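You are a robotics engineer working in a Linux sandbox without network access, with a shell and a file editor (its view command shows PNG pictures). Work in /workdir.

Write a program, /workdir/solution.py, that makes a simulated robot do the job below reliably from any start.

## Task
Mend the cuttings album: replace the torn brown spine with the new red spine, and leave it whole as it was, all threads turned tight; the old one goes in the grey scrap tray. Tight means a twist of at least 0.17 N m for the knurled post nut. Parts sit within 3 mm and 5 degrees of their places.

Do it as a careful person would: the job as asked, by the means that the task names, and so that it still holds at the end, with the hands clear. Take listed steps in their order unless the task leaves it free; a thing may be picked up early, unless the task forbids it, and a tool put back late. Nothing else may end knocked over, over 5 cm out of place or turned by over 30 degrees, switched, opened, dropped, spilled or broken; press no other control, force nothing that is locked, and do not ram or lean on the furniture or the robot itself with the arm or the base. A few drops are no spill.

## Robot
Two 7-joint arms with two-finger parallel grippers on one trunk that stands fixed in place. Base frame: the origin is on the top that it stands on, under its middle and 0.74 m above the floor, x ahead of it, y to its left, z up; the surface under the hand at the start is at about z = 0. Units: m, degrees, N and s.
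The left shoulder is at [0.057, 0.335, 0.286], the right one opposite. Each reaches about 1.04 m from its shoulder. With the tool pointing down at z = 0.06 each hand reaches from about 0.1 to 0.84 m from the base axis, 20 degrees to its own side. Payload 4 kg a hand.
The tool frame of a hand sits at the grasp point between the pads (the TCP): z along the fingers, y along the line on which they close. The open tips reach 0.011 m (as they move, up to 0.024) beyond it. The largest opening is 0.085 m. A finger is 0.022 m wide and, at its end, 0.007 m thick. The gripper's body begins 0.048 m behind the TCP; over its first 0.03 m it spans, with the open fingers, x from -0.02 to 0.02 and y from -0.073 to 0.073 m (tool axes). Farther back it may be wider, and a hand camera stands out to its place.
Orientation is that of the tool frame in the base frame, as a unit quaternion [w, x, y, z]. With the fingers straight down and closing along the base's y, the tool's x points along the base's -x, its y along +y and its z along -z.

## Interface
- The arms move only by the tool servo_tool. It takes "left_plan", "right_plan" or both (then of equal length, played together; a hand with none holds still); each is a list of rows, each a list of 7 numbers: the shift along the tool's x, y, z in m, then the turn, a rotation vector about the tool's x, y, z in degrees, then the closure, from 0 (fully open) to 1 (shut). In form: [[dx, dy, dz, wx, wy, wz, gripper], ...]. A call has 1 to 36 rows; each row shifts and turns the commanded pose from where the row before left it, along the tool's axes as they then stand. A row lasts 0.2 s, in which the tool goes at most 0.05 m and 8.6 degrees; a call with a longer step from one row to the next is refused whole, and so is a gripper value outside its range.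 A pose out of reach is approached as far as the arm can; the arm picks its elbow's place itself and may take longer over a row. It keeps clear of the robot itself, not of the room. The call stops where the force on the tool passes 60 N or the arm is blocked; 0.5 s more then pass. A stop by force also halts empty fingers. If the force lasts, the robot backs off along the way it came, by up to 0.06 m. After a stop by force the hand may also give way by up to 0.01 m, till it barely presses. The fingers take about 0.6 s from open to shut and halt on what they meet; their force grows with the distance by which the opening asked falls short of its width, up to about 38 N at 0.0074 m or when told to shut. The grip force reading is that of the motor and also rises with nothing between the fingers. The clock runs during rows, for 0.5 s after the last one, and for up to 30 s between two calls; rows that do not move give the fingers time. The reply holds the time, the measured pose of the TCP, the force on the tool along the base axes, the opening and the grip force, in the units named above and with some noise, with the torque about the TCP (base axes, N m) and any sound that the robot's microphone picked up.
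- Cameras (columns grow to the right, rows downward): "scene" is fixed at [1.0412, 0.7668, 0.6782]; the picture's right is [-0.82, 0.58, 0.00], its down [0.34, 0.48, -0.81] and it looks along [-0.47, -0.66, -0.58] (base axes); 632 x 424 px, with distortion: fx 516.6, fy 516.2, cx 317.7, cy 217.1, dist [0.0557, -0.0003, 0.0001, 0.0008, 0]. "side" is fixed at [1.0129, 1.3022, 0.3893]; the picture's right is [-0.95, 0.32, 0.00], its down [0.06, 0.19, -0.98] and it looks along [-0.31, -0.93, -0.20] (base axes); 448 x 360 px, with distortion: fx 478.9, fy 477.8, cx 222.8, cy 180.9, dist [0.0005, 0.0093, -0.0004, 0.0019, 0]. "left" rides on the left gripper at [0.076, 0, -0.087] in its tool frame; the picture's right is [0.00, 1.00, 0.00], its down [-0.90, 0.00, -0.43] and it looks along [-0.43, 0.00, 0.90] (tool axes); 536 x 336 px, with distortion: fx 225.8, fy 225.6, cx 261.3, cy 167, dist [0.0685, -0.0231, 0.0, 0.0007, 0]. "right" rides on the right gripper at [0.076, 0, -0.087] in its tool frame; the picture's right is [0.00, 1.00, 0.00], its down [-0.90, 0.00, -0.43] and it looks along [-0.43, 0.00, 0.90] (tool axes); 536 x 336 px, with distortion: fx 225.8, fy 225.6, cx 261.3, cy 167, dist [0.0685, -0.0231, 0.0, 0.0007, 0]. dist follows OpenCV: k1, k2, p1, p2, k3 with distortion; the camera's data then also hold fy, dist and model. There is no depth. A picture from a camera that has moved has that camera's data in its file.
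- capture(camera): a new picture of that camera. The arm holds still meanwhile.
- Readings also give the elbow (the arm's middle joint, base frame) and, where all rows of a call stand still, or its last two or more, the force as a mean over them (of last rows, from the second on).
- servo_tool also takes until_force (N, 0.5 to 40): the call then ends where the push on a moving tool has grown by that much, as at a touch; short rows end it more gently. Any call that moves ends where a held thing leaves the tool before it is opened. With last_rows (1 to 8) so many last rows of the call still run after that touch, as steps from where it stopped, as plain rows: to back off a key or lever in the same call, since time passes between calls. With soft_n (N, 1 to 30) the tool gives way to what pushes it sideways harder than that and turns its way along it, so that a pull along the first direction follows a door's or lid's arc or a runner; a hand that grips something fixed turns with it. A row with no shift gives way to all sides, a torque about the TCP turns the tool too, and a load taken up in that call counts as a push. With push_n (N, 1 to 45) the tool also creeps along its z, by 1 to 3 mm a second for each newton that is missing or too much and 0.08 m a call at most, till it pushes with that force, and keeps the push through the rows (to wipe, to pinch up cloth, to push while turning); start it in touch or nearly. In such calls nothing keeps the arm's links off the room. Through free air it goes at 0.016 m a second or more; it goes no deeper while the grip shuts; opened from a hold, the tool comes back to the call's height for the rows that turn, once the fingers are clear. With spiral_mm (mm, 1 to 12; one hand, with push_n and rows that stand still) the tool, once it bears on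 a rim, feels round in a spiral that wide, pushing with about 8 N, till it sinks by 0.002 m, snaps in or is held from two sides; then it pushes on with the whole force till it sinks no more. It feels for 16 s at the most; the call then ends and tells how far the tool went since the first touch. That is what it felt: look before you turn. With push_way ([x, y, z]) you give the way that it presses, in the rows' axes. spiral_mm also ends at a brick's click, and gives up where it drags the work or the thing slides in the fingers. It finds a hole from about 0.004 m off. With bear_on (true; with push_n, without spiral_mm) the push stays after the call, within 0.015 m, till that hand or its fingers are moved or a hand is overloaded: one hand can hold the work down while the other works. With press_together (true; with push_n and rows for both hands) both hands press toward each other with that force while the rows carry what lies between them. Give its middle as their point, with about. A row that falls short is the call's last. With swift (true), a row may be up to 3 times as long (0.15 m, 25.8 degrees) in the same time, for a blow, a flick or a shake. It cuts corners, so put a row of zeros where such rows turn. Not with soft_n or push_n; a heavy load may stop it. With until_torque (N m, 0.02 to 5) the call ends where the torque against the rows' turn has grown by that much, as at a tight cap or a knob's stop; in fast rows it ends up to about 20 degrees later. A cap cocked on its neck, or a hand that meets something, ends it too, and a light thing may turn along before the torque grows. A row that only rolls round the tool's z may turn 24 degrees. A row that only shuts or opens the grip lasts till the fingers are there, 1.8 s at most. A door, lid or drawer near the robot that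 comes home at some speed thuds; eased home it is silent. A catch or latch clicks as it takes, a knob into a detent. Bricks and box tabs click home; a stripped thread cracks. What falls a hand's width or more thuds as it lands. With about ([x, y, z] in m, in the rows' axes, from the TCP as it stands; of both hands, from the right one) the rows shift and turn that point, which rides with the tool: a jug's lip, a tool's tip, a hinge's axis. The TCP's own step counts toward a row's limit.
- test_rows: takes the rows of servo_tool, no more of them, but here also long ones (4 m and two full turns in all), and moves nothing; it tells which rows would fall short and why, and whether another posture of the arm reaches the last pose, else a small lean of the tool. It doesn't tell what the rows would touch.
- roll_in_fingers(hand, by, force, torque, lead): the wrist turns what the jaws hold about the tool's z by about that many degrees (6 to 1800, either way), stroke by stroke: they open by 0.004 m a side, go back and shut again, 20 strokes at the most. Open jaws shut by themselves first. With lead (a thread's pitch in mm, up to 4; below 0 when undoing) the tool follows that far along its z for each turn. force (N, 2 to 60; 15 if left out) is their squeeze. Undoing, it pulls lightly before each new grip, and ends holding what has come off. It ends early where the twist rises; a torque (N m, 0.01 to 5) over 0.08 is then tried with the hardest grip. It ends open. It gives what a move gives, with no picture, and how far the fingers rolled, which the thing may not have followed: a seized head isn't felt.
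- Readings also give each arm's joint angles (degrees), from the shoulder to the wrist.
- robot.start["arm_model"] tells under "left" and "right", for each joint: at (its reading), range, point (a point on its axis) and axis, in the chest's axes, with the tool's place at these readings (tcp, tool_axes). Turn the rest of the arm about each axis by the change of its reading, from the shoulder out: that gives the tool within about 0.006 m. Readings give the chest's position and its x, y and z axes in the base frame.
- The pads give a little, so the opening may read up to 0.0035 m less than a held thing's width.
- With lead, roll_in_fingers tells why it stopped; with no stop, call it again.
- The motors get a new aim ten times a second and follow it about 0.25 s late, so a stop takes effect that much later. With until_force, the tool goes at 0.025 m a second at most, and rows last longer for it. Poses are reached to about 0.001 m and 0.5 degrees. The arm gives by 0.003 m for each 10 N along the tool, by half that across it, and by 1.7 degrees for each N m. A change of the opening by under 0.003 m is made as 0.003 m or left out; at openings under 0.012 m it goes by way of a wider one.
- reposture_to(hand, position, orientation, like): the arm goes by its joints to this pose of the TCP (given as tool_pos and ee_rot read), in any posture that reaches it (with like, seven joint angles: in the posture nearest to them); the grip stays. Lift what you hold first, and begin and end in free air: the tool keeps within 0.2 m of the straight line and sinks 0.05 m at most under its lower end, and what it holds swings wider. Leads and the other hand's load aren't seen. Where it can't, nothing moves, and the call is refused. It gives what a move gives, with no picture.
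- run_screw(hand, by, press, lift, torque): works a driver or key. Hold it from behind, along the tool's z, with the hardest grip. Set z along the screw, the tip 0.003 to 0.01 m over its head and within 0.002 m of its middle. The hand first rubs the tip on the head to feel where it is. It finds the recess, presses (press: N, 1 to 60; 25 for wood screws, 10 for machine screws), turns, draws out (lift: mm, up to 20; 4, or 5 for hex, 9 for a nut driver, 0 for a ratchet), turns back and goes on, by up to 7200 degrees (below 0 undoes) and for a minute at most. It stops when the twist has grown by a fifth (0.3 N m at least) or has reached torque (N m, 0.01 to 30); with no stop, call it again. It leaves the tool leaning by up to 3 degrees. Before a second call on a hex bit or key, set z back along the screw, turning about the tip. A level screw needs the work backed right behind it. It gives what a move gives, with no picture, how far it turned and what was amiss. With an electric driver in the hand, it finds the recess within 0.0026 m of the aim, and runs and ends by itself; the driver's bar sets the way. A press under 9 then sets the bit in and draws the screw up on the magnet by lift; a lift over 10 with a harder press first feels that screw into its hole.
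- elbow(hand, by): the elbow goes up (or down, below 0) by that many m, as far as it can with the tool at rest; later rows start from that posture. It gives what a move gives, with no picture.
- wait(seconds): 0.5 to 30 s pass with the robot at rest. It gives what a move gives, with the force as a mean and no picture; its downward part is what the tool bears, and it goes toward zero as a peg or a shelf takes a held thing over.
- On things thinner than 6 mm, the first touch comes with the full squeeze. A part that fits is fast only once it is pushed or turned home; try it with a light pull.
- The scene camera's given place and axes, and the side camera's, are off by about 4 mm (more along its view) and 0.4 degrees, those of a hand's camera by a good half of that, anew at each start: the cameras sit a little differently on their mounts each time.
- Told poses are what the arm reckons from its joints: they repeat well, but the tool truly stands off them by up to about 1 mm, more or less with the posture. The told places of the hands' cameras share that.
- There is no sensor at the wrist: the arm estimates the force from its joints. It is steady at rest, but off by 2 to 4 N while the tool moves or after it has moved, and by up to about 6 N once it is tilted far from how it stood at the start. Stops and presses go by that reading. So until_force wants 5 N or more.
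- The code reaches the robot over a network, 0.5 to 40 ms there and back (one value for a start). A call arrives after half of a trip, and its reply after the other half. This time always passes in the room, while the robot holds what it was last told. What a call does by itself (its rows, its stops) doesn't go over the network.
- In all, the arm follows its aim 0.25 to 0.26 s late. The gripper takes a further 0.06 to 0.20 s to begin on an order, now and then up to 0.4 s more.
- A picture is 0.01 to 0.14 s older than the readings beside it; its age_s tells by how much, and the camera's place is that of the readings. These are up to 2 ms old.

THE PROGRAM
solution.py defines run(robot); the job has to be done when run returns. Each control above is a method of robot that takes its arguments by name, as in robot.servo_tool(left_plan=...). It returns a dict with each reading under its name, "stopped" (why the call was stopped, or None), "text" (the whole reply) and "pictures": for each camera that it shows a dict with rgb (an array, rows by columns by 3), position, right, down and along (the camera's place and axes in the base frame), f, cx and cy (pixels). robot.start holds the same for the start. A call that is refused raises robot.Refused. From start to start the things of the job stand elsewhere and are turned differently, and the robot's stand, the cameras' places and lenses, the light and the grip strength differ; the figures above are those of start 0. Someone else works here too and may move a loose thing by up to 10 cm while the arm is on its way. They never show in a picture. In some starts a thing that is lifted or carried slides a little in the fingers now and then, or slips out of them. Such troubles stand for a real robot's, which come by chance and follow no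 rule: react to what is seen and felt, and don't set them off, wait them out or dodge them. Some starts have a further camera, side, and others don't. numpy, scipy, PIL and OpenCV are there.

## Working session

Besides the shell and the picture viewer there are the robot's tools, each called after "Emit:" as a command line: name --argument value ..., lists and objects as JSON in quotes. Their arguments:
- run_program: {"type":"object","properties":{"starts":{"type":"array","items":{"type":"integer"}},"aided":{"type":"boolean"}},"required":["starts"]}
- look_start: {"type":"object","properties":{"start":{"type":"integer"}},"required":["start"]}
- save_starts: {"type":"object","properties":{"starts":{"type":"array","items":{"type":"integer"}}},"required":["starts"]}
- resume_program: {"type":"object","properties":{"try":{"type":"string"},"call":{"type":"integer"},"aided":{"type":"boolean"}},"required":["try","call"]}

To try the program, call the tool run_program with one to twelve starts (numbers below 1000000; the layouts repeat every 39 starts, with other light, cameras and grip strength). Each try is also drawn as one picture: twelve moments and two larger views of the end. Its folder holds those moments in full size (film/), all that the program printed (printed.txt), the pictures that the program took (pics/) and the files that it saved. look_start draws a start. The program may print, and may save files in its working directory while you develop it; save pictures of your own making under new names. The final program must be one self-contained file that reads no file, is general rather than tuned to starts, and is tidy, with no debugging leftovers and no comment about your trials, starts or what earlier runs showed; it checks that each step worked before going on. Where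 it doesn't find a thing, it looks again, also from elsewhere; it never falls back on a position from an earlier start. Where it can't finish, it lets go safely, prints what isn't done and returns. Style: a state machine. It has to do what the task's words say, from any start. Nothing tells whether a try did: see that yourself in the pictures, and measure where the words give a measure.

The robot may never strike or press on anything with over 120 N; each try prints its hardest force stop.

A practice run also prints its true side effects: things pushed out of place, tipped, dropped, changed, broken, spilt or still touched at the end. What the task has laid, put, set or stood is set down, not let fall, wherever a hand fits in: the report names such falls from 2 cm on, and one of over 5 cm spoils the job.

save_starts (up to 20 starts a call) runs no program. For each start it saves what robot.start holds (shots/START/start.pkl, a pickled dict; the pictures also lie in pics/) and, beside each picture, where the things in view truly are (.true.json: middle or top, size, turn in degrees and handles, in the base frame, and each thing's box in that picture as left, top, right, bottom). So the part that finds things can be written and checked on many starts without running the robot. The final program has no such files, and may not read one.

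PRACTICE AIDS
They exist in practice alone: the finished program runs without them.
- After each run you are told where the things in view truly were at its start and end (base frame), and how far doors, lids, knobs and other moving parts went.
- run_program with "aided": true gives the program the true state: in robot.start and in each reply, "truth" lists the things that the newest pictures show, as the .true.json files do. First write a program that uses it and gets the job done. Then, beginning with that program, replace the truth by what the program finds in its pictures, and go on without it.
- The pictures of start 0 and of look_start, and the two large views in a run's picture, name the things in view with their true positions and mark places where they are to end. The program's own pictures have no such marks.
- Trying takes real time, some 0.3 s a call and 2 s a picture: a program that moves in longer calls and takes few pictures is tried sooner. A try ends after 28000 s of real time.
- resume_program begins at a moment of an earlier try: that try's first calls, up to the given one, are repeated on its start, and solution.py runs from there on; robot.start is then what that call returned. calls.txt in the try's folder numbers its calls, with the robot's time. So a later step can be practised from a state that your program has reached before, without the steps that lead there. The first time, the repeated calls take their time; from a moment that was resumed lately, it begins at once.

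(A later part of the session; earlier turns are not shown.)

```bash
cd /workdir && cat src/g_hands.py
```

```text
# ---------------------------------------------------------------- handling

CARRY = 0.072  # height of a carried part's lowest edge, a little over the posts
BACK_OFF = shift(z=-0.07)  # from a grasp to where the fingers are clear of a standing spine
NUT_START = 0.069  # height of a nut's top as it meets its thread
LEAD = 0.001  # of the posts' thread
FULL_TURN, LEAST_TURN = 1800, 1400  # degrees from a nut's start to its seat; tight much sooner, it has gone on askew


def carried(part, pose):
    """The part's pose when it is carried level over this place."""
    top = pose @ part.hold.top
    return shift(*top[:2, 3], CARRY + part.hold.height) @ spin(Z, heading(top)) @ inverse(part.hold.top)


class Hands:
    """Picks parts up and lays them down."""

    def __init__(self, eyes):
        self.eyes, self.album, self.source = eyes, eyes.album, None
        self.blocked, self.turned = collections.defaultdict(list), dict.fromkeys(eyes.nuts, FULL_TURN)

    @property
    def arm(self):
        return self.eyes.arm

    def choices(self, part):
        """The turns, leans and offsets with which a part may be taken."""
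        if part.shape is NUT:
            return itertools.product(range(0, 360, 15), [0], [0] if part.where == "seat" else [0, 0.004, -0.004])
        leans = (0, 6, -6, 12, -12, 18, -18) if part.shape.height > 0.02 else (0, 6, -6)
        if part is self.eyes.new and part.overturned:
            leans = [45]
        return itertools.product((0, 180), leans, (0, 0.02, -0.02, 0.04, -0.04, 0.06, -0.06))

    def crowding(self, part, grasp):
        """How likely the fingers are to meet something on their way down to a grasp."""
        half, tool = part.hold.width / 2 + 0.004, part.pose @ grasp
        tips = apply(tool, list(itertools.product((-0.012, 0, 0.012), (half, half + 0.008, -half, -half - 0.008),
                                                  [tip_reach(2 * half)])))
        count = sum(behind(tips, tool[:3, 3] + Z, other.shape, other.pose).sum() for other in self.eyes.others(part))
        tried = sum(max(0, 1 - gap(old, grasp)[0] / 0.04 - abs(wrap(2 * (heading(old) - heading(grasp)))) / 120)
                    for old in self.blocked[part])
        return 6 * np.sqrt(count) + 9 * tried

    def plan(self, part, goals, turning):
        """The arm and grasp that best suit taking a part to one of the goals, the first for choice.

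        turning is 1 or -1 where the wrist needs room to do a nut up or to undo it.
        """
        if part is self.eyes.new and part.overturned:
            goals = [part.pose]
        options = []
        for flip, lean, along in self.choices(part):
            grasp = part.grasp(flip, lean, along)
            awkward = self.crowding(part, grasp) + abs(lean) / 5 + 16 * abs(along) / part.shape.length
            for arm in self.eyes.cell.arms:
                ways = [sum(arm.strain(pose @ grasp) for pose in (goal, carried(part, goal))) + 6 * rank
                        for rank, goal in enumerate(goals)]
                cost = (min(ways) + sum(arm.strain(pose @ grasp) for pose in (part.pose, carried(part, part.pose)))
                        + abs(turning) * abs(arm.twist(part.pose @ grasp) + 30 * turning) / 60)
                options.append((cost + awkward + 0.6 * (arm is not self.arm), arm, (flip, lean, along)))
        return min(options, key=lambda option: option[0])[1:]

    def approach(self, part, goals, turning=0):
        """Bring open fingers down round a part, after a look at it; returns the grasp."""
        eyes, sure = self.eyes, False
        for _ in range(5):
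            (arm, choice), expected = self.plan(part, goals(), turning), part.pose
            eyes.use(arm)
            hover = arm.nearer(shift(z=0.05) @ expected @ part.grasp(*choice))
            arm.travel(hover)
            views = [arm.look()]
            if part.carrier is self.album and not eyes.track(self.album, views):
                eyes.find(self.album)
            elif part.where != "seat" and not eyes.track(part, views) and not sure:
                eyes.find(part)
                sure = gap(expected, part.pose)[0] < 0.004  # it lies still, and merely shows badly from the grasp
            elif gap(expected, part.pose)[0] < 0.012:
                grasp, expected = part.grasp(*choice), part.pose
                if not self.descend(part, grasp):
                    self.blocked[part].append(grasp)
                elif part.where != "seat" or eyes.track(self.album, [arm.look()]) and gap(expected, part.pose)[0] < 0.003:
                    self.blocked[part].clear()
                    return grasp
                arm.move(hover, 0.01)
        raise Trouble(f"the fingers do not get down round the {part.name}")

    def descend(self, part, grasp):
        """Lower the open fingers to a grasp, narrowing them if they meet something; returns whether they got there."""
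        arm, tool = self.arm, part.pose @ grasp
        span, across = part.hold.span(part.roll), tool[:3, 1]
        slack = part.hold.depth * 0.6 if part.overturned else 0.0015 + 0.006 * abs(across[2])
        way = unit(Z - across * across[2]) * (part.hold.depth + 0.01 + 0.03 * abs(across[2]))  # in the pads' plane
        arm.grip(span + 0.0115)
        arm.settle(shift(*way) @ tool)
        if arm.feel(tool) < slack:
            return True
        arm.grip(span + 0.005)
        return arm.feel(tool, 10) < slack

    def seize(self, part, grasp):
        """Close the fingers on a part that they stand round."""
        arm, self.source, span = self.arm, part.pose, part.hold.span(part.roll)
        part.put(at_height(arm.pose @ inverse(grasp), self.source[2, 3]), arm, "hand")
        arm.load = part
        arm.grip(part.hold.width - 0.008)
        if arm.opening > span + 0.004:
            self.release(self.source, None, "lost")
            raise Trouble(f"the fingers do not close on the {part.name}")

    def lift(self, part, grasp):
        """Take a part, raise it to carrying height and see how it sits in the fingers."""
        arm, start, where = self.arm, self.arm.pose, part.where
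        self.seize(part, grasp)
        self.hoist()
        arm.move(arm.nearer(self.tool_for(carried(part, part.pose))), 0.01)
        view = arm.look()
        caught = where == "seat" and not self.eyes.track(self.album, [view]) and arm.reading("contact_force")[2] < -4.5
        if caught or not (self.eyes.track_held(part, view) or where == "seat"):
            arm.move(shift(z=0.01) @ start, 0.01, until_force=10)
            arm.feel(start, 10)
            self.release(self.source, None, "lost")
            raise Trouble(f"the {part.name} does not come up as it should")

    def hoist(self):
        """Draw the held part straight up until it would clear the posts."""
        arm, part = self.arm, self.arm.load
        rise = POST_TOP + part.hold.depth + 0.004 - (part.pose @ part.hold.top)[2, 3]
        if rise > 0 and arm.feel(shift(z=rise) @ arm.pose, 15) < -0.007:
            raise Trouble(f"the {part.name} does not come free")

    def pick(self, part, goals, turning=0):
        self.lift(part, self.approach(part, goals, turning))

    def tool_for(self, pose):
        """Where the tool has to be for the held part to be at this pose."""
        return pose @ inverse(self.arm.load.local)

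    def carry(self, pose):
        """Bring the held part to a pose, at carrying height unless it is nearly there."""
        part, goal = self.arm.load, self.arm.nearer(self.tool_for(pose))
        far = np.linalg.norm(goal[:2, 3] - self.arm.pose[:2, 3]) > 0.012
        self.arm.travel(goal, far * self.tool_for(carried(part, pose))[2, 3])

    def align(self, place, tolerance):
        """Hold the part at a place over the album, measuring both in the same picture."""
        arm, part = self.arm, self.arm.load
        ends = np.outer([1, -1], X * min(POST_X, part.shape.length / 2))
        for _ in range(5):
            self.carry(self.album.pose @ place)
            arm.settle(self.tool_for(self.album.pose @ place))
            view = arm.look()
            self.eyes.track_held(part, view)
            seen = self.eyes.follow(self.album, view)
            miss = np.abs(apply(part.pose, ends) - apply(self.album.pose @ place, ends))[:, :2].max()
            if seen and miss < tolerance:
                return
        if not seen or miss > 0.004:
            raise Trouble(f"the {part.name} cannot be lined up with the album")

    def lower(self, place, slack):
        """Lower the held part until it bears; returns whether that is within slack of the place."""
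        goal = self.tool_for(shift(z=-0.003) @ place)
        return self.arm.feel(goal) < 0.003 + slack or self.arm.feel(goal, 11) < 0.003 + slack

    def release(self, pose, carrier, where, away=None):
        """Open the fingers on a part that lies at this pose and draw the hand away, upwards as a rule."""
        arm, part = self.arm, self.arm.load
        arm.load = None
        arm.grip(arm.opening + 0.012)
        part.put(pose, carrier, where)
        away = max(0.05, 0.11 - arm.pose[2, 3]) * Z if away is None else away
        arm.move(arm.nearer(shift(*away) @ arm.pose), 0.015)

    def park(self):
        """Lay the held part in its waiting place on the album, or back where it lay if it is overturned."""
        part = self.arm.load
        if part.overturned:
            self.carry(shift(z=0.008) @ self.source)
            self.lower(self.source, 0.005)
            return self.release(part.pose, None, "lost")
        self.align(carried(part, part.park), 0.003)
        above = shift(z=0.008) @ self.album.pose @ part.park
        self.carry(above)
        if not self.lower(self.album.pose @ part.park, 0.005):
            raise Trouble(f"something is in the way of the {part.name}")
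        self.release(self.album.pose @ part.park, self.album, "park")

    def second_grip(self, spine, pose):
        """The strain, arm and grasp with which a spine that stands at this pose is best taken by its flange."""
        grasp = shift(z=-0.002) @ spine.shape.holds[0].grasp(90 - 90 * np.sign(pose[2, 0]), 45)
        ways = [(arm.strain(pose @ grasp) + arm.strain(pose @ grasp @ BACK_OFF) + (arm is not self.arm)
                 + min(arm.strain(self.album.pose @ place @ grasp) for place in (spine.park, spine.seat)), arm, grasp)
                for arm in self.eyes.cell.arms]
        return min(ways, key=lambda way: way[0])

    def stand_up(self):
        """Stand the held, overturned spine on its end between the posts."""
        album, spine, arm = self.album, self.arm.load, self.arm
        end = np.sign(inverse(spine.local)[:3, :3] @ -Z)[0]  # the end that the hand leans towards goes up
        stands = [album.pose @ shift(0, 0.012, COVER_TOP + spine.shape.length / 2) @ spin(Z, yaw) @ spin(Y, -90 * end)
                  @ shift(*-spine.shape.centre) for yaw in range(0, 360, 10)]
        stand = min(stands, key=lambda pose: self.second_grip(spine, pose)[0]
                    + arm.strain(self.tool_for(pose)) + arm.strain(self.tool_for(pose) @ BACK_OFF))
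        self.carry(shift(z=CARRY - COVER_TOP) @ stand)
        self.eyes.track_held(spine, arm.look())
        arm.settle(self.tool_for(shift(z=0.008) @ stand))
        if not self.lower(stand, 0.005):
            raise Trouble(f"the {spine.name} cannot be stood on the album")
        self.release(stand, album, "loose", arm.pose[:3, :3] @ BACK_OFF[:3, 3])

    def take_standing(self, spine):
        """Take a spine that stands on its end, from the side that belongs on top."""
        self.arm.travel(self.arm.nearer(at_height(self.arm.pose, HIGH)))
        _, arm, grasp = self.second_grip(spine, spine.pose)
        self.eyes.use(arm)
        arm.grip(0.07)
        arm.travel(arm.nearer(spine.pose @ grasp @ BACK_OFF), HIGH)
        self.eyes.track(spine, [arm.look()])
        arm.move(spine.pose @ grasp, 0.01)
        arm.settle(spine.pose @ grasp)
        spine.hold = spine.shape.holds[0]
        self.seize(spine, grasp)
        arm.move(shift(z=CARRY - COVER_TOP) @ arm.pose, 0.01)

    def thread(self, seat):
        """Lower the held part over the posts, down to its seat."""
        part = self.arm.load
        above = at_height(seat, POST_TOP + part.shape.thickness + 0.004)
        if part.shape.height > 0.02:
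            self.align(carried(part, seat), 0.003)
        for x, y in ((0, 0), *CROSS):
            self.align(above, 0.0006)
            aside = shift(0.0012 * x, 0.0012 * y)
            self.arm.settle(self.tool_for(self.album.pose @ aside @ above))
            if self.lower(self.album.pose @ aside @ seat, 0.0025):
                return
            self.hoist()
        raise Trouble(f"the {part.name} does not go over the posts")

    def take_off(self, part):
        """Move a part from the posts to its waiting place."""
        if part.where == "park":
            return
        grasp = self.approach(part, lambda: [self.album.pose @ part.park], -(part.shape is NUT))
        if part.shape is NUT and part.where == "seat":
            self.unscrew(part)
        self.lift(part, grasp)
        self.park()
        self.eyes.confirm(part)

    def put_on(self, part):
        """Move a flat part onto the posts."""
        if part.where == "seat":
            return
        self.pick(part, lambda: [self.album.pose @ part.seat])
        self.thread(part.seat)
        self.release(self.album.pose @ part.seat, self.album, "seat")
        self.eyes.confirm(part)

    def turn_nut(self, nut, degrees, **options):
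        """One run of strokes; returns why it stopped, or else leaves the tool's axis on the post for the next."""
        arm = self.arm
        rolled, stopped = arm.roll(degrees, lead=np.copysign(1000 * LEAD, degrees), **options)
        self.turned[nut] += rolled
        if "nothing" in stopped:
            nut.where = "lost"
            raise Trouble("there is no nut between the fingers")
        if not stopped:
            top = NUT_START - LEAD * np.clip(self.turned[nut], 0, LEAST_TURN) / 360
            tool = at_height(nut.pose, top) @ nut.grasp(0, 0, 0)
            arm.settle(plumb(frame((*tool[:2, 3], min(tool[2, 3], arm.pose[2, 3])), arm.pose[:3, :3])))
        return stopped

    def unscrew(self, nut):
        """Undo a nut until it hangs in the fingers."""
        if not any("come off" in self.turn_nut(nut, -1800, force=25) for _ in range(6)):
            raise Trouble("a nut does not come off its post")
        nut.put(at_height(nut.pose, NUT_START), self.album)
        self.turned[nut] = 0

    def screw_on(self, nut):
        """Start a nut on its post and turn it tight."""
        if nut.where == "seat":
            self.approach(nut, lambda: [nut.pose], 1)
        else:
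            self.pick(nut, lambda: [self.album.pose @ nut.seat], 1)
            if abs(nut.local[0, 3]) > 0.003:  # too far off the tool's axis to be turned
                self.park()
                self.pick(nut, lambda: [self.album.pose @ nut.seat], 1)
            self.thread(at_height(nut.seat, NUT_START))
            self.arm.load, self.turned[nut] = None, 0
            nut.put(self.album.pose @ nut.seat, self.album, "seat")
        stops = (self.turn_nut(nut, degrees, force=15, torque=0.35) for degrees in (300, 1800, 1800, 1800, 1800))
        if not any("rose to the torque" in stopped or "too hard" in stopped for stopped in stops):
            nut.where = "lost"
            raise Trouble("a nut does not catch its thread")
        self.arm.grip(0.04)
        self.arm.move(self.arm.nearer(shift(z=0.04) @ self.arm.pose), 0.015)
        if self.turned[nut] < LEAST_TURN:
            self.take_off(nut)
            raise Trouble("a nut went on askew")
        nut.where = "tight"
        self.eyes.confirm(nut)

    def let_go(self):
        """After trouble: lay down what is held, open the fingers and lift the hand."""
        arm, part = self.arm, self.arm.load
        if arm.holding:
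            try:
                self.hoist()
                return self.park()
            except Trouble:
                if arm.holding:
                    arm.feel(shift(z=-part.pose[2, 3]) @ arm.pose)
        if part:
            self.release(part.pose, None, "lost")
        else:
            arm.grip(max(arm.asked, min(arm.opening + 0.01, 0.04)))
            arm.move(arm.nearer(at_height(arm.pose, max(arm.pose[2, 3], 0.12))), 0.01)
```

```bash
cd /workdir && cat src/h_job.py
```

```text
# ---------------------------------------------------------------- the job

class State(enum.Enum):
    SURVEY = "finding the album, the new spine and the tray"
    UNDO_NUTS = "taking the post nuts off"
    LIFT_BAR = "taking the clamp bar off"
    LIFT_STRIP = "taking the packing strip off"
    SCRAP_OLD = "putting the brown spine in the tray"
    FIT_SPINE = "fitting the red spine"
    FIT_STRIP = "putting the packing strip back"
    FIT_BAR = "putting the clamp bar back"
    DO_UP_NUTS = "turning the post nuts tight"
    INSPECT = "checking the finished album"
    RECOVER = "clearing the hand after trouble"
    GIVE_UP = "leaving the rest undone"
    DONE = "done"


class Job:
    """The state machine: each state does one step, checks it and names the next."""

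    ATTEMPTS = 8

    def __init__(self, robot):
        self.cell = Cell(robot)
        self.eyes = Eyes(self.cell)
        self.hands = Hands(self.eyes)
        self.failed, self.failures = State.SURVEY, collections.Counter()

    def run(self):
        state = State.SURVEY
        while state is not State.DONE:
            try:
                state = getattr(self, state.name.lower())()
            except Trouble as trouble:
                print(f"Trouble while {state.value}: {trouble}.")
                if state is State.GIVE_UP:
                    return
                if state is not State.RECOVER:
                    self.failed = State.DO_UP_NUTS if state is State.INSPECT else state
                self.failures[self.failed] += 1
                state = State.RECOVER if self.failures[self.failed] <= self.ATTEMPTS else State.GIVE_UP

    def survey(self):
        eyes = self.eyes
        for arm in self.cell.arms:
            arm.untangle()
            if self.failures:
                arm.park()
        views = eyes.overview()
        for thing in (eyes.album, eyes.new, eyes.tray):
            spots = eyes.sightings(thing, views, shift(0.3), 0.85)
            if not spots:
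                raise Trouble(f"the {thing.name} is nowhere to be seen")
            thing.put(spots[0] @ thing.rests[0])
        for arm in self.cell.arms[::-1]:
            eyes.calibrate(arm)
        eyes.work_area = (eyes.album.pose[:2, 3] + eyes.new.pose[:2, 3]) / 2
        return State.UNDO_NUTS

    def undo_nuts(self):
        for nut in self.eyes.nuts:
            self.hands.take_off(nut)
        return State.LIFT_BAR

    def lift_bar(self):
        self.hands.take_off(self.eyes.bar)
        return State.LIFT_STRIP

    def lift_strip(self):
        self.hands.take_off(self.eyes.strip)
        return State.SCRAP_OLD

    def scrap_old(self):
        eyes, hands, old, tray = self.eyes, self.hands, self.eyes.old, self.eyes.tray

        def places():
            level = inverse(old.hold.top)
            inside = shift(0, 0.002 - apply(level, old.shape.centre)[1], 0.004 + old.hold.height) @ level
            both = [tray.pose @ spin(Z, yaw) @ inside for yaw in (0, 180)]
            return sorted(both, key=lambda place: abs(wrap(heading(place) - heading(old.pose))))

        if old.where == "tray":
            return State.FIT_SPINE
        eyes.find(tray)
        hands.pick(old, places)
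        arm = hands.arm
        place = min(places(), key=lambda place: arm.strain(hands.tool_for(place)) + gap(place, old.pose)[1] / 60)
        place = inverse(tray.pose) @ place
        short = 0.1 * np.sign(apply(inverse(tray.pose), old.pose[:3, 3])[0])
        for _ in range(3):
            beside = [carried(old, tray.pose @ shift(short, y) @ place) for y in (0.04, -0.04)]
            hands.carry(min(beside, key=lambda pose: arm.strain(hands.tool_for(pose))))
            view, expected = arm.look(), tray.pose
            eyes.track_held(old, view)
            if eyes.follow(tray, view) and gap(expected, tray.pose)[0] < 0.012:
                break
        else:
            raise Trouble("the tray does not stay where it was seen")
        hands.carry(carried(old, tray.pose @ place))
        hands.carry(shift(z=0.03) @ tray.pose @ place)
        if not hands.lower(tray.pose @ place, 0.008):
            raise Trouble("the brown spine does not go into the tray")
        settling = np.eye(4) if old.overturned else shift(0, -0.008, -0.034) @ ON_ITS_EDGES
        hands.release(tray.pose @ place @ settling, None, "tray")
        eyes.confirm(old)
        return State.FIT_SPINE

    def fit_spine(self):
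        hands, new, album = self.hands, self.eyes.new, self.eyes.album
        if new.where == "seat":
            return State.FIT_STRIP
        if new.where == "unknown":
            self.eyes.find(new)
        parked, steep = new.where == "park", abs(new.pose[2, 1]) > 0.35
        places = [new.seat] if parked else [new.park, new.seat] if steep else [new.seat, new.park]
        if new.standing:
            hands.take_standing(new)
        else:
            hands.pick(new, lambda: [album.pose @ place for place in places])
        if new.overturned:
            hands.stand_up()
            return State.FIT_SPINE
        to_seat, to_park = (hands.arm.strain(hands.tool_for(carried(new, album.pose @ place))) for place in (new.seat, new.park))
        askew = abs(new.local[2, 1]) > 0.1 or abs(new.local[2, 0]) > 0.5
        if not parked and to_park < to_seat + 10 and (askew or to_seat > to_park + 10):
            hands.park()
            return State.FIT_SPINE
        hands.thread(new.seat @ spin(X, -1.5))
        hands.release(album.pose @ new.seat, album, "seat")
        self.eyes.confirm(new)
        return State.FIT_STRIP

    def fit_strip(self):
        self.hands.put_on(self.eyes.strip)
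        return State.FIT_BAR

    def fit_bar(self):
        self.hands.put_on(self.eyes.bar)
        return State.DO_UP_NUTS

    def do_up_nuts(self):
        for nut in self.eyes.nuts:
            if nut.where != "tight":
                self.hands.screw_on(nut)
        return State.INSPECT

    def inspect(self):
        eyes = self.eyes
        eyes.find(eyes.album)
        for nut in eyes.nuts:
            eyes.confirm(nut)
        for arm in self.cell.arms:
            arm.park()
        print("The album is mended.")
        return State.DONE

    def recover(self):
        eyes = self.eyes
        if eyes.arm:
            self.hands.let_go()
            eyes.arm.untangle()
        if self.failed is not State.SURVEY and not eyes.new.standing:
            eyes.find(eyes.album)
            for part in eyes.parts:
                if part.where == "lost":
                    eyes.find(part)
        return self.failed

    def give_up(self):
        steps = list(State)
        print("Not done: " + "; ".join(step.value for step in steps[steps.index(self.failed):steps.index(State.RECOVER)]) + ".")
        if self.eyes.arm:
            self.hands.let_go()
        for arm in self.cell.arms:
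            arm.park()
        return State.DONE


def run(robot):
    Job(robot).run()
```

```bash
cd /workdir && cat dev/mk.sh dev/overlay.py && cat tmp/msum.sh && wc -l dev/mock.py && (time timeout 550 python3 dev/mock.py > tmp/mock1.out 2>&1); sh tmp/msum.sh tmp/mock1.out | tail -50
```

```text
#!/bin/sh
cd /workdir; cat src/*.py dev/overlay.py $1 > solution.py; python3 -m py_compile solution.py && cp -r src bak/src_$(date +%d_%H%M%S); wc -l solution.py


# ================================================================ dev overlay
import pickle, time, traceback
_LOG = open('log.txt', 'w'); _REC = []; _J = [None]; _N = [0]
def _ps(P):
    e = Rotation.from_matrix(P[:3, :3]).as_euler('ZYX', degrees=True); return '%.1f %.1f %.1f y%.1f p%.1f r%.1f' % (*(P[:3, 3] * 1e3), *e)
def _log(*a):
    t = _J[0].cell.readings['clock'] if _J[0] else 0
    _LOG.write('%6.1f #%d ' % (t, _N[0]) + ' '.join(str(x) for x in a) + '\n'); _LOG.flush()
def _wrap(cls, name, before=None, after=None):
    f = getattr(cls, name)
    def g(self, *a, **k):
        if before: before(self, *a, **k)
        r = f(self, *a, **k)
        if after: after(r, self, *a, **k)
        return r
    setattr(cls, name, g)
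_MOV = open('moves.txt', 'w'); _AIM = [None]
def _aimed(self, poses, **o): _AIM[0] = poses[-1]
_wrap(Arm, 'play', before=_aimed)
def _called(r, self, name, **k):
    _N[0] += 1
    if name != 'capture':
        a = self.arms['right' in (k.get('hand') or '') or 'right_plan' in k]
        _MOV.write('%d %.1f %s %s n%d | %s | e %s | J %s el %s F %s w%.1f %s\n' % (_N[0], r['clock'], name[:5], a.side[0], len(k.get(a.side + '_plan', [])), _ps(a.pose @ FINGERS_DOWN), _ps(inverse(_AIM[0]) @ a.pose) if name == 'servo_tool' else '', np.round(a.reading('joint angles')).astype(int), np.round(a.reading('elbow'), 2), a.reading('contact_force'), a.opening * 1e3, [l for l in r['text'].split('\n') if not l.startswith(('left_', 'right_', 'chest', 'clock')) or 'short' in l])); _MOV.flush()
    if name == 'roll_in_fingers' or r.get('stopped'):
        s = k.get('hand') or ('left' if 'left_plan' in k else 'right')
        _log('  ', name[:5], s[0], r.get('fingers rolled', ''), (r.get('stopped') or '')[:70], 'z%.1f w%.1f' % (r[s + '_tool_pos'][2] * 1e3, r[s + '_grip_width'] * 1e3), 'F', r[s + '_contact_force'], 'J3,7 %.0f %.0f' % (r[s + '_joint angles'][2], r[s + '_joint angles'][6]))
    for l in r.get('text', '').split('\n'):
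        if 'sound' in l.lower() or 'heard' in l.lower(): _log('   SOUND', l[:120])
    if r.get('truth') and name == 'capture': _REC.append(('truth', _N[0], r['truth']))
_wrap(Cell, 'call', after=_called)
def _looked(v, self):
    v.n = _N[0]; _REC.append(('view', v.n, dict(side=self.side, told=v.told.copy(), mount=v.mount.copy(), tool=self.pose, opening=self.opening, focal=v.focal, centre=v.centre, dist=v.dist)))
_wrap(Arm, 'look', after=_looked)
_NAMES = {id(globals()[k]): k for k in ('ALBUM', 'TRAY', 'NUT', 'BAR', 'STRIP', 'BROWN_SPINE', 'RED_SPINE')}
def _fitted(r, self, thing, views, guess, spread, slide=0.0, reach=12):
    _REC.append(('fit', _N[0], dict(shape=_NAMES[id(thing.shape)], views=[getattr(v, 'n', None) for v in views], mount=views[0].mount.copy(), guess=guess, spread=thing.spread(*spread), slide=slide, reach=reach, others=[(_NAMES[id(o.shape)], guess @ o.local if o.carrier is thing else o.pose) for o in self.others(thing)], pose=r[0], score=r[1])))
    _log('   fit%d' % (len(_REC) - 1), thing.name.split()[0 if 'spine' in thing.name else -1], thing.where, '%.2f' % r[1], 'd', _ps(inverse(guess) @ r[0]))
_wrap(Eyes, 'fit', after=_fitted)
_wrap(Eyes, 'identify', after=lambda r, s, t, v, p: _log('  identify', t.name, r, t.where, _ps(t.pose), 'cpu%.0f' % time.process_time()))
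_wrap(Eyes, 'track_held', after=lambda r, s, p, v: _log('  held', p.name, r, _ps(FINGERS_DOWN @ p.local), 'w%.1f' % (s.arm.opening * 1e3)))
_wrap(Eyes, 'calibrate', after=lambda r, s, a: _log('  calibrated', a.side, _ps(a.mount), '| album', _ps(s.album.pose)))
_wrap(Hands, 'plan', after=lambda r, s, p, g, t: _log('  plan', p.name, r[0].side, r[1]))
_wrap(Hands, 'lower', after=lambda r, s, place, slack: _log('  lowered', r, _ps(inverse(place) @ s.arm.load.pose)))
_wrap(Hands, 'release', before=lambda s, pose, c, w, *a: _log('  release', s.arm.load.name, w))
_wrap(Hands, 'stand_up', before=lambda s: _log('  TURN_OVER', _ps(s.source)))
_wrap(Hands, 'take_standing', after=lambda r, s, p: _log('  turned', s.arm.side))
_wrap(Hands, 'approach', after=lambda r, s, p, *a: _log('  around', p.name, _ps(inverse(p.pose) @ s.arm.pose @ inverse(r))))
def _dump():
    pickle.dump(_REC, open('rec.pkl', 'wb'))
for _s in State:
    if _s is not State.DONE: _wrap(Job, _s.name.lower(), before=lambda s, _s=_s: (_log(_s.name), _dump()))
_print = print
def print(*a):
    _log('PRINT', *a); _print('%.0f' % _J[0].cell.readings['clock'], *a)
def run(robot):
    _J[0] = job = Job(robot)
    try: job.run()
    except Exception: _log(traceback.format_exc()); _print(traceback.format_exc()[-600:])
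    _log('END'); _dump()
awk '{split($3,j,"\\.\\."); if (j[1]<15||j[2]>108||$5<0.17||$8>0.7245||$14<0.06||$16<0.04||$0~/Trouble/) print}' $1 | cut -c1-250
81 dev/mock.py
19 J6 41..99 oth 0.22 t860 long 0.713 short 0.343 tw 115 base 0.27 leaf 0.03 ham 0.08 wall 0.12 nut:l nut:l bar:l str:l bro:l red:l str:l bar:l nut:l nut:l 
23 J6 18..102 oth 0.27 t938 long 0.724 short 0.323 tw 132 base 0.30 leaf 0.02 ham 0.30 wall 0.20 nut:r nut:r bar:r str:r bro:r red:ld20 red:r str:r bar:r nut:r nut:r {'eaflet': 'FIT_SPINE'}
real	0m36.554s
user	0m36.017s
sys	0m0.469s
```

```bash
cd /workdir && cat dev/mock.py | head -90; cut -c1-220 tmp/mock1.out | head -60; (FLIP=1 timeout 500 python3 dev/mock.py > tmp/mock2.out 2>&1); sh tmp/msum.sh tmp/mock2.out | tail -30
```

```text
exec(open('/workdir/dev/lib.py').read())
import types
class Mock:
    class Refused(Exception): pass
    def __init__(s,n):
        s.n=n; s.t=truth(n); s.start=start(n); s.r=dict(s.start); s.clock=0; s.bad=collections.defaultdict(float); s.turns=0; s.notes=[]
        s.P={}; s.J={}
        for k in('left','right'):
            w,x,y,z=s.r[k+'_ee_rot']; s.P[k]=frame(s.r[k+'_tool_pos'],Rotation.from_quat([x,y,z,w]).as_matrix()); s.J[k]=s.r[k+'_joint angles'][6]*(1 if k=='left' else -1)
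    def arm(s,k): return [a for a in s.job.cell.arms if a.side==k][0]
    def out(s,**kw):
        for k in('left','right'):
            x,y,z,w=Rotation.from_matrix(s.P[k][:3,:3]).as_quat(); s.r[k+'_ee_rot']=[w,x,y,z]; s.r[k+'_tool_pos']=s.P[k][:3,3].tolist()
            if s.J[k] is not None: s.r[k+"_joint angles"]=[s.arm(k).base_sense*s.arm(k).azimuth(s.P[k])]+[0]*4+[70]+[s.J[k]*(1 if k=='left' else -1)]; s.r[k+'_elbow']=[0.057,.335*(1 if k=='left' else -1),.7]
        return {**s.r,'stopped':None,'clock':s.clock,**kw}
    def note(s,k,v):
        if v>s.bad[k]: s.bad[k]=v; s.bad_at[k]=s.state
    bad_at={}
    def check(s,k):
        a=s.arm(k); P=s.P[k]; tw=a.twist(P); s.J[k]=tw if s.J[k] is None else s.J[k]+wrap(tw-s.J[k])
        st=np.linalg.norm(apply(P,WRIST)-a.shoulder)
        if os.environ.get('V') and st>.73: sys.stdout.write(f'{s.state} {k} {P[:3,3]} {st:.3f} tw {tw:.0f}\n')
        way=apply(P,WRIST)-a.shoulder; fp=np.arccos(min(1,st/.76))-np.arcsin(way[2]/st); f=np.r_[unit(way[:2])*np.cos(fp),-np.sin(fp)]; j6=np.degrees(np.arccos(f@P[:3,2])); s.note('j6',j6); s.note('j6min',180-j6); s.note('long',st); s.note('short',1-st); s.note('twist',abs(s.J[k])*(P[2,3]<.29 or s.state!='SURVEY'))
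        pts=[[x,y,z] for x in(-.02,.02) for y in(-.073,.073) for z in(-.048,-.09)]+[[.1,y,z] for y in(-.03,.03) for z in(-.065,-.11)]+[[0,y,.02] for y in(-.05,.05)]+[[x,y,z] for x,y in((.05,0),(-.05,0),(0,.05),(0,-.05)) for z in(-.2,-.31)]
        pts=apply(P,pts)
        if a.load: sh=a.load.shape; pts=np.r_[pts,apply(P@a.load.local,[[x*sh.length/2,y*sh.width/2,z] for x in(-1,0,1) for y in(-1,1) for z in(0,-sh.height)])]
        s.note('wall',-pts[:,1].min()+s.t.get('small linen hamper',{'centre':[0,-.6]})['centre'][1]+0.15)
        s.note('other',0.3-np.linalg.norm(apply(P,WRIST)[:2]-apply(s.P['left' if k=='right' else 'right'],WRIST)[:2])); s.note('base',0.3-np.linalg.norm(pts[:,:2]-a.other_base,axis=1).min())
        for name in('album leaflet','small linen hamper'):
            if name not in s.t: continue
            t=s.t[name]; F=true_flat(t); L,W,H=t['size']
            if (F[:2,1]@(s.A[:2,3]-F[:2,3]))<0: F=F@spin(Z,180)
            q=apply(inverse(F),pts); d=np.c_[abs(q[:,0])-L/2,abs(q[:,1])-W/2,q[:,2]-max(H,.133)]
            if 'leaf' in name: d=np.c_[d,((q[:,1]-W/2)*H+q[:,2]*W)/np.hypot(H,W)]
            s.note(name[-6:],0.3-d.max(1).min())
    def servo_tool(s,left_plan=None,right_plan=None,**o):
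        k='left' if left_plan else 'right'; rows=left_plan or right_plan; assert len(rows)<=36
        for r in rows:
            assert np.linalg.norm(r[:3])<=.05 and np.linalg.norm(r[3:6])<=8.6 and 0<=r[6]<=1,r
            s.P[k]=s.P[k]@frame(r[:3],turn(r[3:6])); s.check(k); s.clock+=.2
        a=s.arm(k); s.r[k+'_grip_width']=max((1-r[6])*.085,a.load.hold.width if a.load else 0); s.clock+=.5
        return s.out()
    def reposture_to(s,hand,position,orientation,like):
        s.P[hand]=frame(position,Rotation.from_quat(np.roll(orientation,-1)).as_matrix()); s.J[hand]=None; s.check(hand); s.notes.append('REPOSTURE'); return s.out()
    def elbow(s,**k): s.clock+=2; return s.out()
    def roll_in_fingers(s,hand,by,**k):
        s.turns+=1; s.clock+=50; s.r[hand+'_grip_width']=.025; s.r[hand+'_contact_force']=[0,0,0]
        return s.out(**{'fingers rolled':by,'stopped':None if s.turns%3 else 'it has come off' if by<0 else 'rose to the torque'})
class V:
    mount=np.eye(4)
def mock(n):
    R=Mock(n); t=R.t; R.A=true_album(t); T={'album':R.A,'red spine':true_red(t['new red spine']),'scrap tray':true_flat(t['grey scrap tray'])}
    if os.environ.get('FLIP'):
        g=np.random.default_rng(n+1000*int(os.environ['FLIP'])); P=T['red spine']
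        for _ in range(200):
            u=g.random(); xy=P[:2,3]*u+R.A[:2,3]*(1-u)+g.normal(0,.06,2); Q=shift(*xy,0)@spin(Z,heading(P)*u+(heading(P)+wrap(heading(R.A)-heading(P)))*(1-u)+g.normal(0,15))@SPINE_RESTS[g.choice([2,2,3,4])]
            q=apply(inverse(R.A)@Q,np.outer(np.linspace(-.12,.12,9),X))
            if not ((abs(q[:,0])<.145)&(q[:,1]>-.045)).any() and q[:,1].max()<.15: break
        T['red spine']=Q
    Arm.look=lambda s:V(); Eyes.overview=lambda s:[]; Eyes.sightings=lambda s,th,v,*a:[at_height(shift(*T[th.name][:3,3])@spin(Z,heading(T[th.name]))@shift(y=th.shape.middle),0)]
    Eyes.fit=lambda s,th,v,g,*a,**k:(g,1.0)
    def ident(s,th,v,p): return s.note(th,T[th.name] if th.name in T else th.pose)
    Eyes.identify=ident
    G=globals(); G['patches']=lambda *a:[R.A@shift(0,.086)]; G['fit_edges']=lambda v,s,g,*a:g; G['support']=lambda v,s,p,*a:1.0 if gap(p,R.A)[1]<5 else 0
    def lower(s,place,slack): s.arm.feel(s.tool_for(place)); return True
    Hands.lower=lower
    job=R.job=Job(R)
    def lift(s,part,grasp):
        c=s.choice=CH[0]; d=np.degrees(np.arcsin(abs(grasp[1,2]))); R.notes.append(part.name.split()[0 if 'spine' in part.name else 1][:3]+':'+c[1].side[0]+('%+d'%c[3] if c[3] else '')+('@%d'%round((grasp@shift(z=.022))[0,3]*100) if abs((grasp@shift(z=.022))[0,3])>.01 else '')+('d%.0f'%d if d>1 else '')); return LIFT(s,part,grasp)
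    Hands.lift=lift
    for st in State:
        if st is not State.DONE:
            def wrapd(f=getattr(job,st.name.lower()),st=st): R.state=st.name; return f()
            setattr(job,st.name.lower(),wrapd)
    G['print']=lambda *a:R.notes.append(a[0]) if 'mended' not in a[0] else None
    job.run(); del G['print']
    b=R.bad; print(n,'J6 %.0f..%.0f oth %.2f'%(180-b['j6min'],b['j6'],.3-b['other']),'t%.0f long %.3f short %.3f tw %.0f base %.2f leaf %.2f ham %.2f wall %.2f'%(R.clock,b['long'],1-b['short'],b['twist'],.3-b['base'],.3-b['eaflet'],.3-b['hamper'],.3-b['wall']),' '.join(R.notes),{k:v for k,v in R.bad_at.items() if (k=='long' and b[k]>.7245) or (k=='twist' and b[k]>160) or (k in('eaflet','hamper','base') and b[k]>.275) or (k=='other' and b[k]>.13) or (k=='short' and b[k]>.735)} or '')
LIFT=Hands.lift; CH=[None]; PLAN=Hands.plan
def plan(s,part,*a): r=PLAN(s,part,*a); CH[0]=(part,r[0],*r[1]); return r
Hands.plan=plan
for n in (map(int,sys.argv[1:]) if len(sys.argv)>1 else range(39)): mock(n)
0 J6 49..102 oth 0.21 t863 long 0.724 short 0.430 tw 115 base 0.30 leaf 0.14 ham 0.06 wall 0.17 nut:l nut:l bar:l str:l bro:l+6 red:l str:l bar:l nut:l nut:l 
1 J6 46..95 oth 0.30 t868 long 0.710 short 0.430 tw 160 base 0.30 leaf 0.11 ham 0.04 wall 0.21 nut:l nut:l bar:l str:l bro:r red:l str:l bar:l nut:l nut:l 
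2 J6 26..102 oth 0.19 t907 long 0.724 short 0.430 tw 174 base 0.30 leaf 0.09 ham 0.04 wall 0.14 nut:l nut:l bar:l str:l bro:r red:ld18 red:l str:l bar:l nut:l nut:l {'twist': 'SURVEY'}
3 J6 41..102 oth 0.27 t919 long 0.724 short 0.348 tw 115 base 0.29 leaf 0.06 ham 0.07 wall 0.20 REPOSTURE nut:l nut:r bar:r str:r bro:r red:ld11 red:r str:r bar:r nut:r nut:r 
4 J6 23..102 oth 0.19 t908 long 0.724 short 0.424 tw 131 base 0.30 leaf 0.05 ham 0.03 wall 0.17 nut:l nut:l bar:l str:l bro:r red:ld18 red:l str:l bar:l nut:l nut:l 
5 J6 42..102 oth 0.25 t859 long 0.724 short 0.380 tw 146 base 0.30 leaf 0.06 ham 0.09 wall 0.12 nut:l nut:l bar:l str:l bro:l red:l str:l bar:l nut:l nut:l 
6 J6 41..102 oth 0.23 t876 long 0.724 short 0.367 tw 146 base 0.30 leaf 0.05 ham 0.07 wall 0.17 nut:l nut:l bar:l str:l bro:r red:l str:l bar:l nut:l nut:l 
7 J6 45..92 oth 0.29 t873 long 0.650 short 0.430 tw 161 base 0.30 leaf 0.08 ham 0.09 wall 0.25 nut:l nut:l bar:l str:l bro:r red:l str:l bar:l nut:l nut:l {'twist': 'SURVEY'}
8 J6 48..97 oth 0.30 t877 long 0.724 short 0.430 tw 166 base 0.30 leaf 0.12 ham 0.07 wall 0.24 nut:l nut:l bar:l str:l bro:r red:l str:l bar:l nut:l nut:l {'twist': 'SURVEY'}
9 J6 24..102 oth 0.21 t908 long 0.724 short 0.427 tw 115 base 0.30 leaf 0.09 ham 0.04 wall 0.17 nut:l nut:l bar:l str:l bro:r red:ld18 red:l str:l bar:l nut:l nut:l 
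10 J6 44..98 oth 0.22 t863 long 0.724 short 0.403 tw 146 base 0.30 leaf 0.05 ham 0.06 wall 0.17 nut:l nut:l bar:l str:l bro:l red:l str:l bar:l nut:l nut:l 
11 J6 35..102 oth 0.30 t938 long 0.724 short 0.430 tw 122 base 0.30 leaf 0.17 ham 0.06 wall 0.25 nut:l nut:r bar:l str:l bro:r-12 red:ld18 red:l str:l bar:l nut:l nut:r 
12 J6 46..102 oth 0.21 t866 long 0.724 short 0.430 tw 161 base 0.30 leaf 0.10 ham 0.06 wall 0.17 nut:l nut:l bar:l str:l bro:l+6 red:l str:l bar:l nut:l nut:l {'twist': 'SURVEY'}
13 J6 46..99 oth 0.30 t876 long 0.724 short 0.430 tw 152 base 0.30 leaf 0.09 ham 0.07 wall 0.24 nut:l nut:l bar:l str:l bro:r red:l str:l bar:l nut:l nut:l 
14 J6 30..102 oth 0.25 t919 long 0.724 short 0.414 tw 119 base 0.30 leaf 0.08 ham 0.05 wall 0.21 nut:l nut:r bar:r str:r bro:r red:ld20 red:l str:l bar:l nut:l nut:r 
15 J6 45..90 oth 0.23 t877 long 0.638 short 0.430 tw 119 base 0.30 leaf 0.07 ham 0.06 wall 0.20 nut:l nut:l bar:l str:l bro:r red:l str:l bar:l nut:l nut:l 
16 J6 27..102 oth 0.30 t907 long 0.724 short 0.430 tw 115 base 0.30 leaf 0.11 ham 0.06 wall 0.17 nut:l nut:l bar:l str:l bro:r red:ld18 red:l str:l bar:l nut:l nut:l 
17 J6 29..98 oth 0.29 t904 long 0.688 short 0.430 tw 115 base 0.30 leaf 0.07 ham 0.30 wall 0.30 nut:l nut:l bar:l str:l bro:r red:ld18 red:l str:l bar:l nut:l nut:l 
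18 J6 29..102 oth 0.30 t928 long 0.724 short 0.431 tw 120 base 0.30 leaf 0.16 ham 0.06 wall 0.24 nut:l nut:r bar:r str:r bro:r red:ld18 red:r str:r bar:r nut:r nut:r 
19 J6 41..99 oth 0.22 t860 long 0.713 short 0.343 tw 115 base 0.27 leaf 0.03 ham 0.08 wall 0.12 nut:l nut:l bar:l str:l bro:l red:l str:l bar:l nut:l nut:l 
20 J6 47..96 oth 0.28 t870 long 0.722 short 0.430 tw 151 base 0.30 leaf 0.13 ham 0.07 wall 0.20 nut:l nut:l bar:l str:l bro:r red:l str:l bar:l nut:l nut:l 
21 J6 38..96 oth 0.30 t871 long 0.722 short 0.419 tw 160 base 0.30 leaf 0.05 ham 0.06 wall 0.23 nut:l nut:l bar:l str:l bro:r red:l str:l bar:l nut:l nut:l {'twist': 'SURVEY'}
22 J6 44..107 oth 0.29 t889 long 0.724 short 0.313 tw 128 base 0.07 leaf 0.04 ham 0.30 wall 0.30 nut:r nut:r bar:r str:r bro:l-6 red:r-6@2 str:r bar:r nut:r nut:r 
23 J6 18..102 oth 0.27 t938 long 0.724 short 0.323 tw 132 base 0.30 leaf 0.02 ham 0.30 wall 0.20 nut:r nut:r bar:r str:r bro:r red:ld20 red:r str:r bar:r nut:r nut:r {'eaflet': 'FIT_SPINE'}
24 J6 46..102 oth 0.24 t860 long 0.724 short 0.430 tw 150 base 0.30 leaf 0.09 ham 0.06 wall 0.17 nut:l nut:l bar:l str:l bro:l+6 red:l str:l bar:l nut:l nut:l 
25 J6 39..102 oth 0.29 t882 long 0.724 short 0.313 tw 125 base 0.09 leaf 0.05 ham 0.30 wall 0.30 REPOSTURE nut:r nut:r bar:r str:r bro:l red:r str:r bar:r nut:r nut:r 
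26 J6 51..102 oth 0.22 t862 long 0.724 short 0.431 tw 151 base 0.30 leaf 0.09 ham 0.08 wall 0.17 nut:l nut:l bar:l str:l bro:l red:l str:l bar:l nut:l nut:l 
27 J6 45..103 oth 0.23 t872 long 0.724 short 0.430 tw 120 base 0.30 leaf 0.07 ham 0.08 wall 0.17 nut:l nut:l bar:l str:l bro:r red:l str:l bar:l nut:l nut:l 
28 J6 46..102 oth 0.20 t861 long 0.724 short 0.430 tw 115 base 0.30 leaf 0.09 ham 0.05 wall 0.17 nut:l nut:l bar:l str:l bro:l red:l str:l bar:l nut:l nut:l 
29 J6 23..90 oth 0.25 t907 long 0.631 short 0.377 tw 115 base 0.30 leaf 0.07 ham 0.03 wall 0.19 nut:l nut:l bar:l str:l bro:r red:ld18 red:l str:l bar:l nut:l nut:l 
30 J6 47..102 oth 0.30 t890 long 0.724 short 0.430 tw 123 base 0.30 leaf 0.05 ham 0.30 wall 0.25 nut:l nut:r bar:r str:r bro:r red:l+6 str:r bar:r nut:r nut:r 
31 J6 31..102 oth 0.27 t922 long 0.724 short 0.426 tw 115 base 0.30 leaf 0.09 ham 0.05 wall 0.21 nut:l nut:r bar:r str:r bro:r red:ld20 red:r str:r bar:r nut:r nut:r 
32 J6 46..103 oth 0.30 t899 long 0.724 short 0.428 tw 117 base 0.30 leaf 0.10 ham 0.04 wall 0.23 nut:l nut:r bar:l str:l bro:r-6 red:l str:l bar:l nut:l nut:r 
33 J6 23..92 oth 0.27 t901 long 0.664 short 0.395 tw 166 base 0.30 leaf 0.11 ham 0.04 wall 0.21 nut:l nut:l bar:l str:l bro:r red:ld20 red:l str:l bar:l nut:l nut:l {'twist': 'SURVEY'}
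34 J6 31..99 oth 0.30 t901 long 0.719 short 0.430 tw 120 base 0.30 leaf 0.10 ham 0.07 wall 0.22 nut:l nut:l bar:l str:l bro:r red:ld20 red:l str:l bar:l nut:l nut:l 
35 J6 40..90 oth 0.23 t878 long 0.635 short 0.424 tw 115 base 0.30 leaf 0.05 ham 0.04 wall 0.20 nut:l nut:l bar:l str:l bro:r red:l str:l bar:l nut:l nut:l 
36 J6 22..98 oth 0.28 t881 long 0.720 short 0.295 tw 115 base 0.30 leaf 0.10 ham 0.30 wall 0.30 nut:l nut:l bar:l str:l bro:r red:l str:l bar:l nut:l nut:l 
37 J6 48..102 oth 0.30 t890 long 0.724 short 0.430 tw 167 base 0.30 leaf 0.12 ham 0.08 wall 0.22 nut:l nut:r bar:r str:r bro:r red:l str:l bar:l nut:l nut:r {'twist': 'SURVEY'}
38 J6 45..102 oth 0.29 t888 long 0.724 short 0.412 tw 169 base 0.30 leaf 0.09 ham 0.05 wall 0.23 nut:l nut:r bar:r str:r bro:r red:l str:l bar:l nut:l nut:r {'twist': 'SURVEY'}
2 J6 1..102 oth 0.19 t973 long 0.724 short 0.351 tw 174 base 0.30 leaf 0.09 ham 0.04 wall 0.14 nut:l nut:l bar:l str:l bro:r red:l+45@-4d45 red:l str:l bar:l nut:l nut:l {'twist': 'SURVEY'}
13 J6 24..102 oth 0.26 t973 long 0.732 short 0.430 tw 152 base 0.22 leaf 0.03 ham 0.07 wall 0.24 nut:l nut:l bar:l str:l bro:r red:r+45d45 red:r str:r bar:l nut:l nut:l {'long': 'FIT_SPINE'}
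17 J6 2..102 oth 0.22 t967 long 0.724 short 0.391 tw 134 base 0.30 leaf 0.07 ham 0.30 wall 0.30 nut:l nut:l bar:l str:l bro:r red:l+45@-6d45 red:l str:l bar:l nut:l nut:l 
19 J6 41..104 oth 0.20 t954 long 0.713 short 0.343 tw 119 base 0.27 leaf 0.03 ham 0.08 wall 0.12 nut:l nut:l bar:l str:l bro:l red:l+45 red:l str:l bar:l nut:l nut:l 
22 J6 34..107 oth 0.23 t937 long 0.724 short 0.313 tw 149 base 0.03 leaf 0.04 ham 0.30 wall 0.30 nut:r nut:r bar:r str:r bro:l-6 red:r+45d45 str:r bar:r nut:r nut:r 
25 J6 36..122 oth 0.29 t991 long 0.724 short 0.295 tw 174 base 0.05 leaf 0.05 ham 0.30 wall 0.30 REPOSTURE nut:r nut:r bar:r str:r bro:l red:r+45@4 red:r str:r bar:r nut:r nut:r {'twist': 'FIT_SPINE'}
```

```bash
cd /workdir && sh dev/mk.sh
```

```text
1542 solution.py
```

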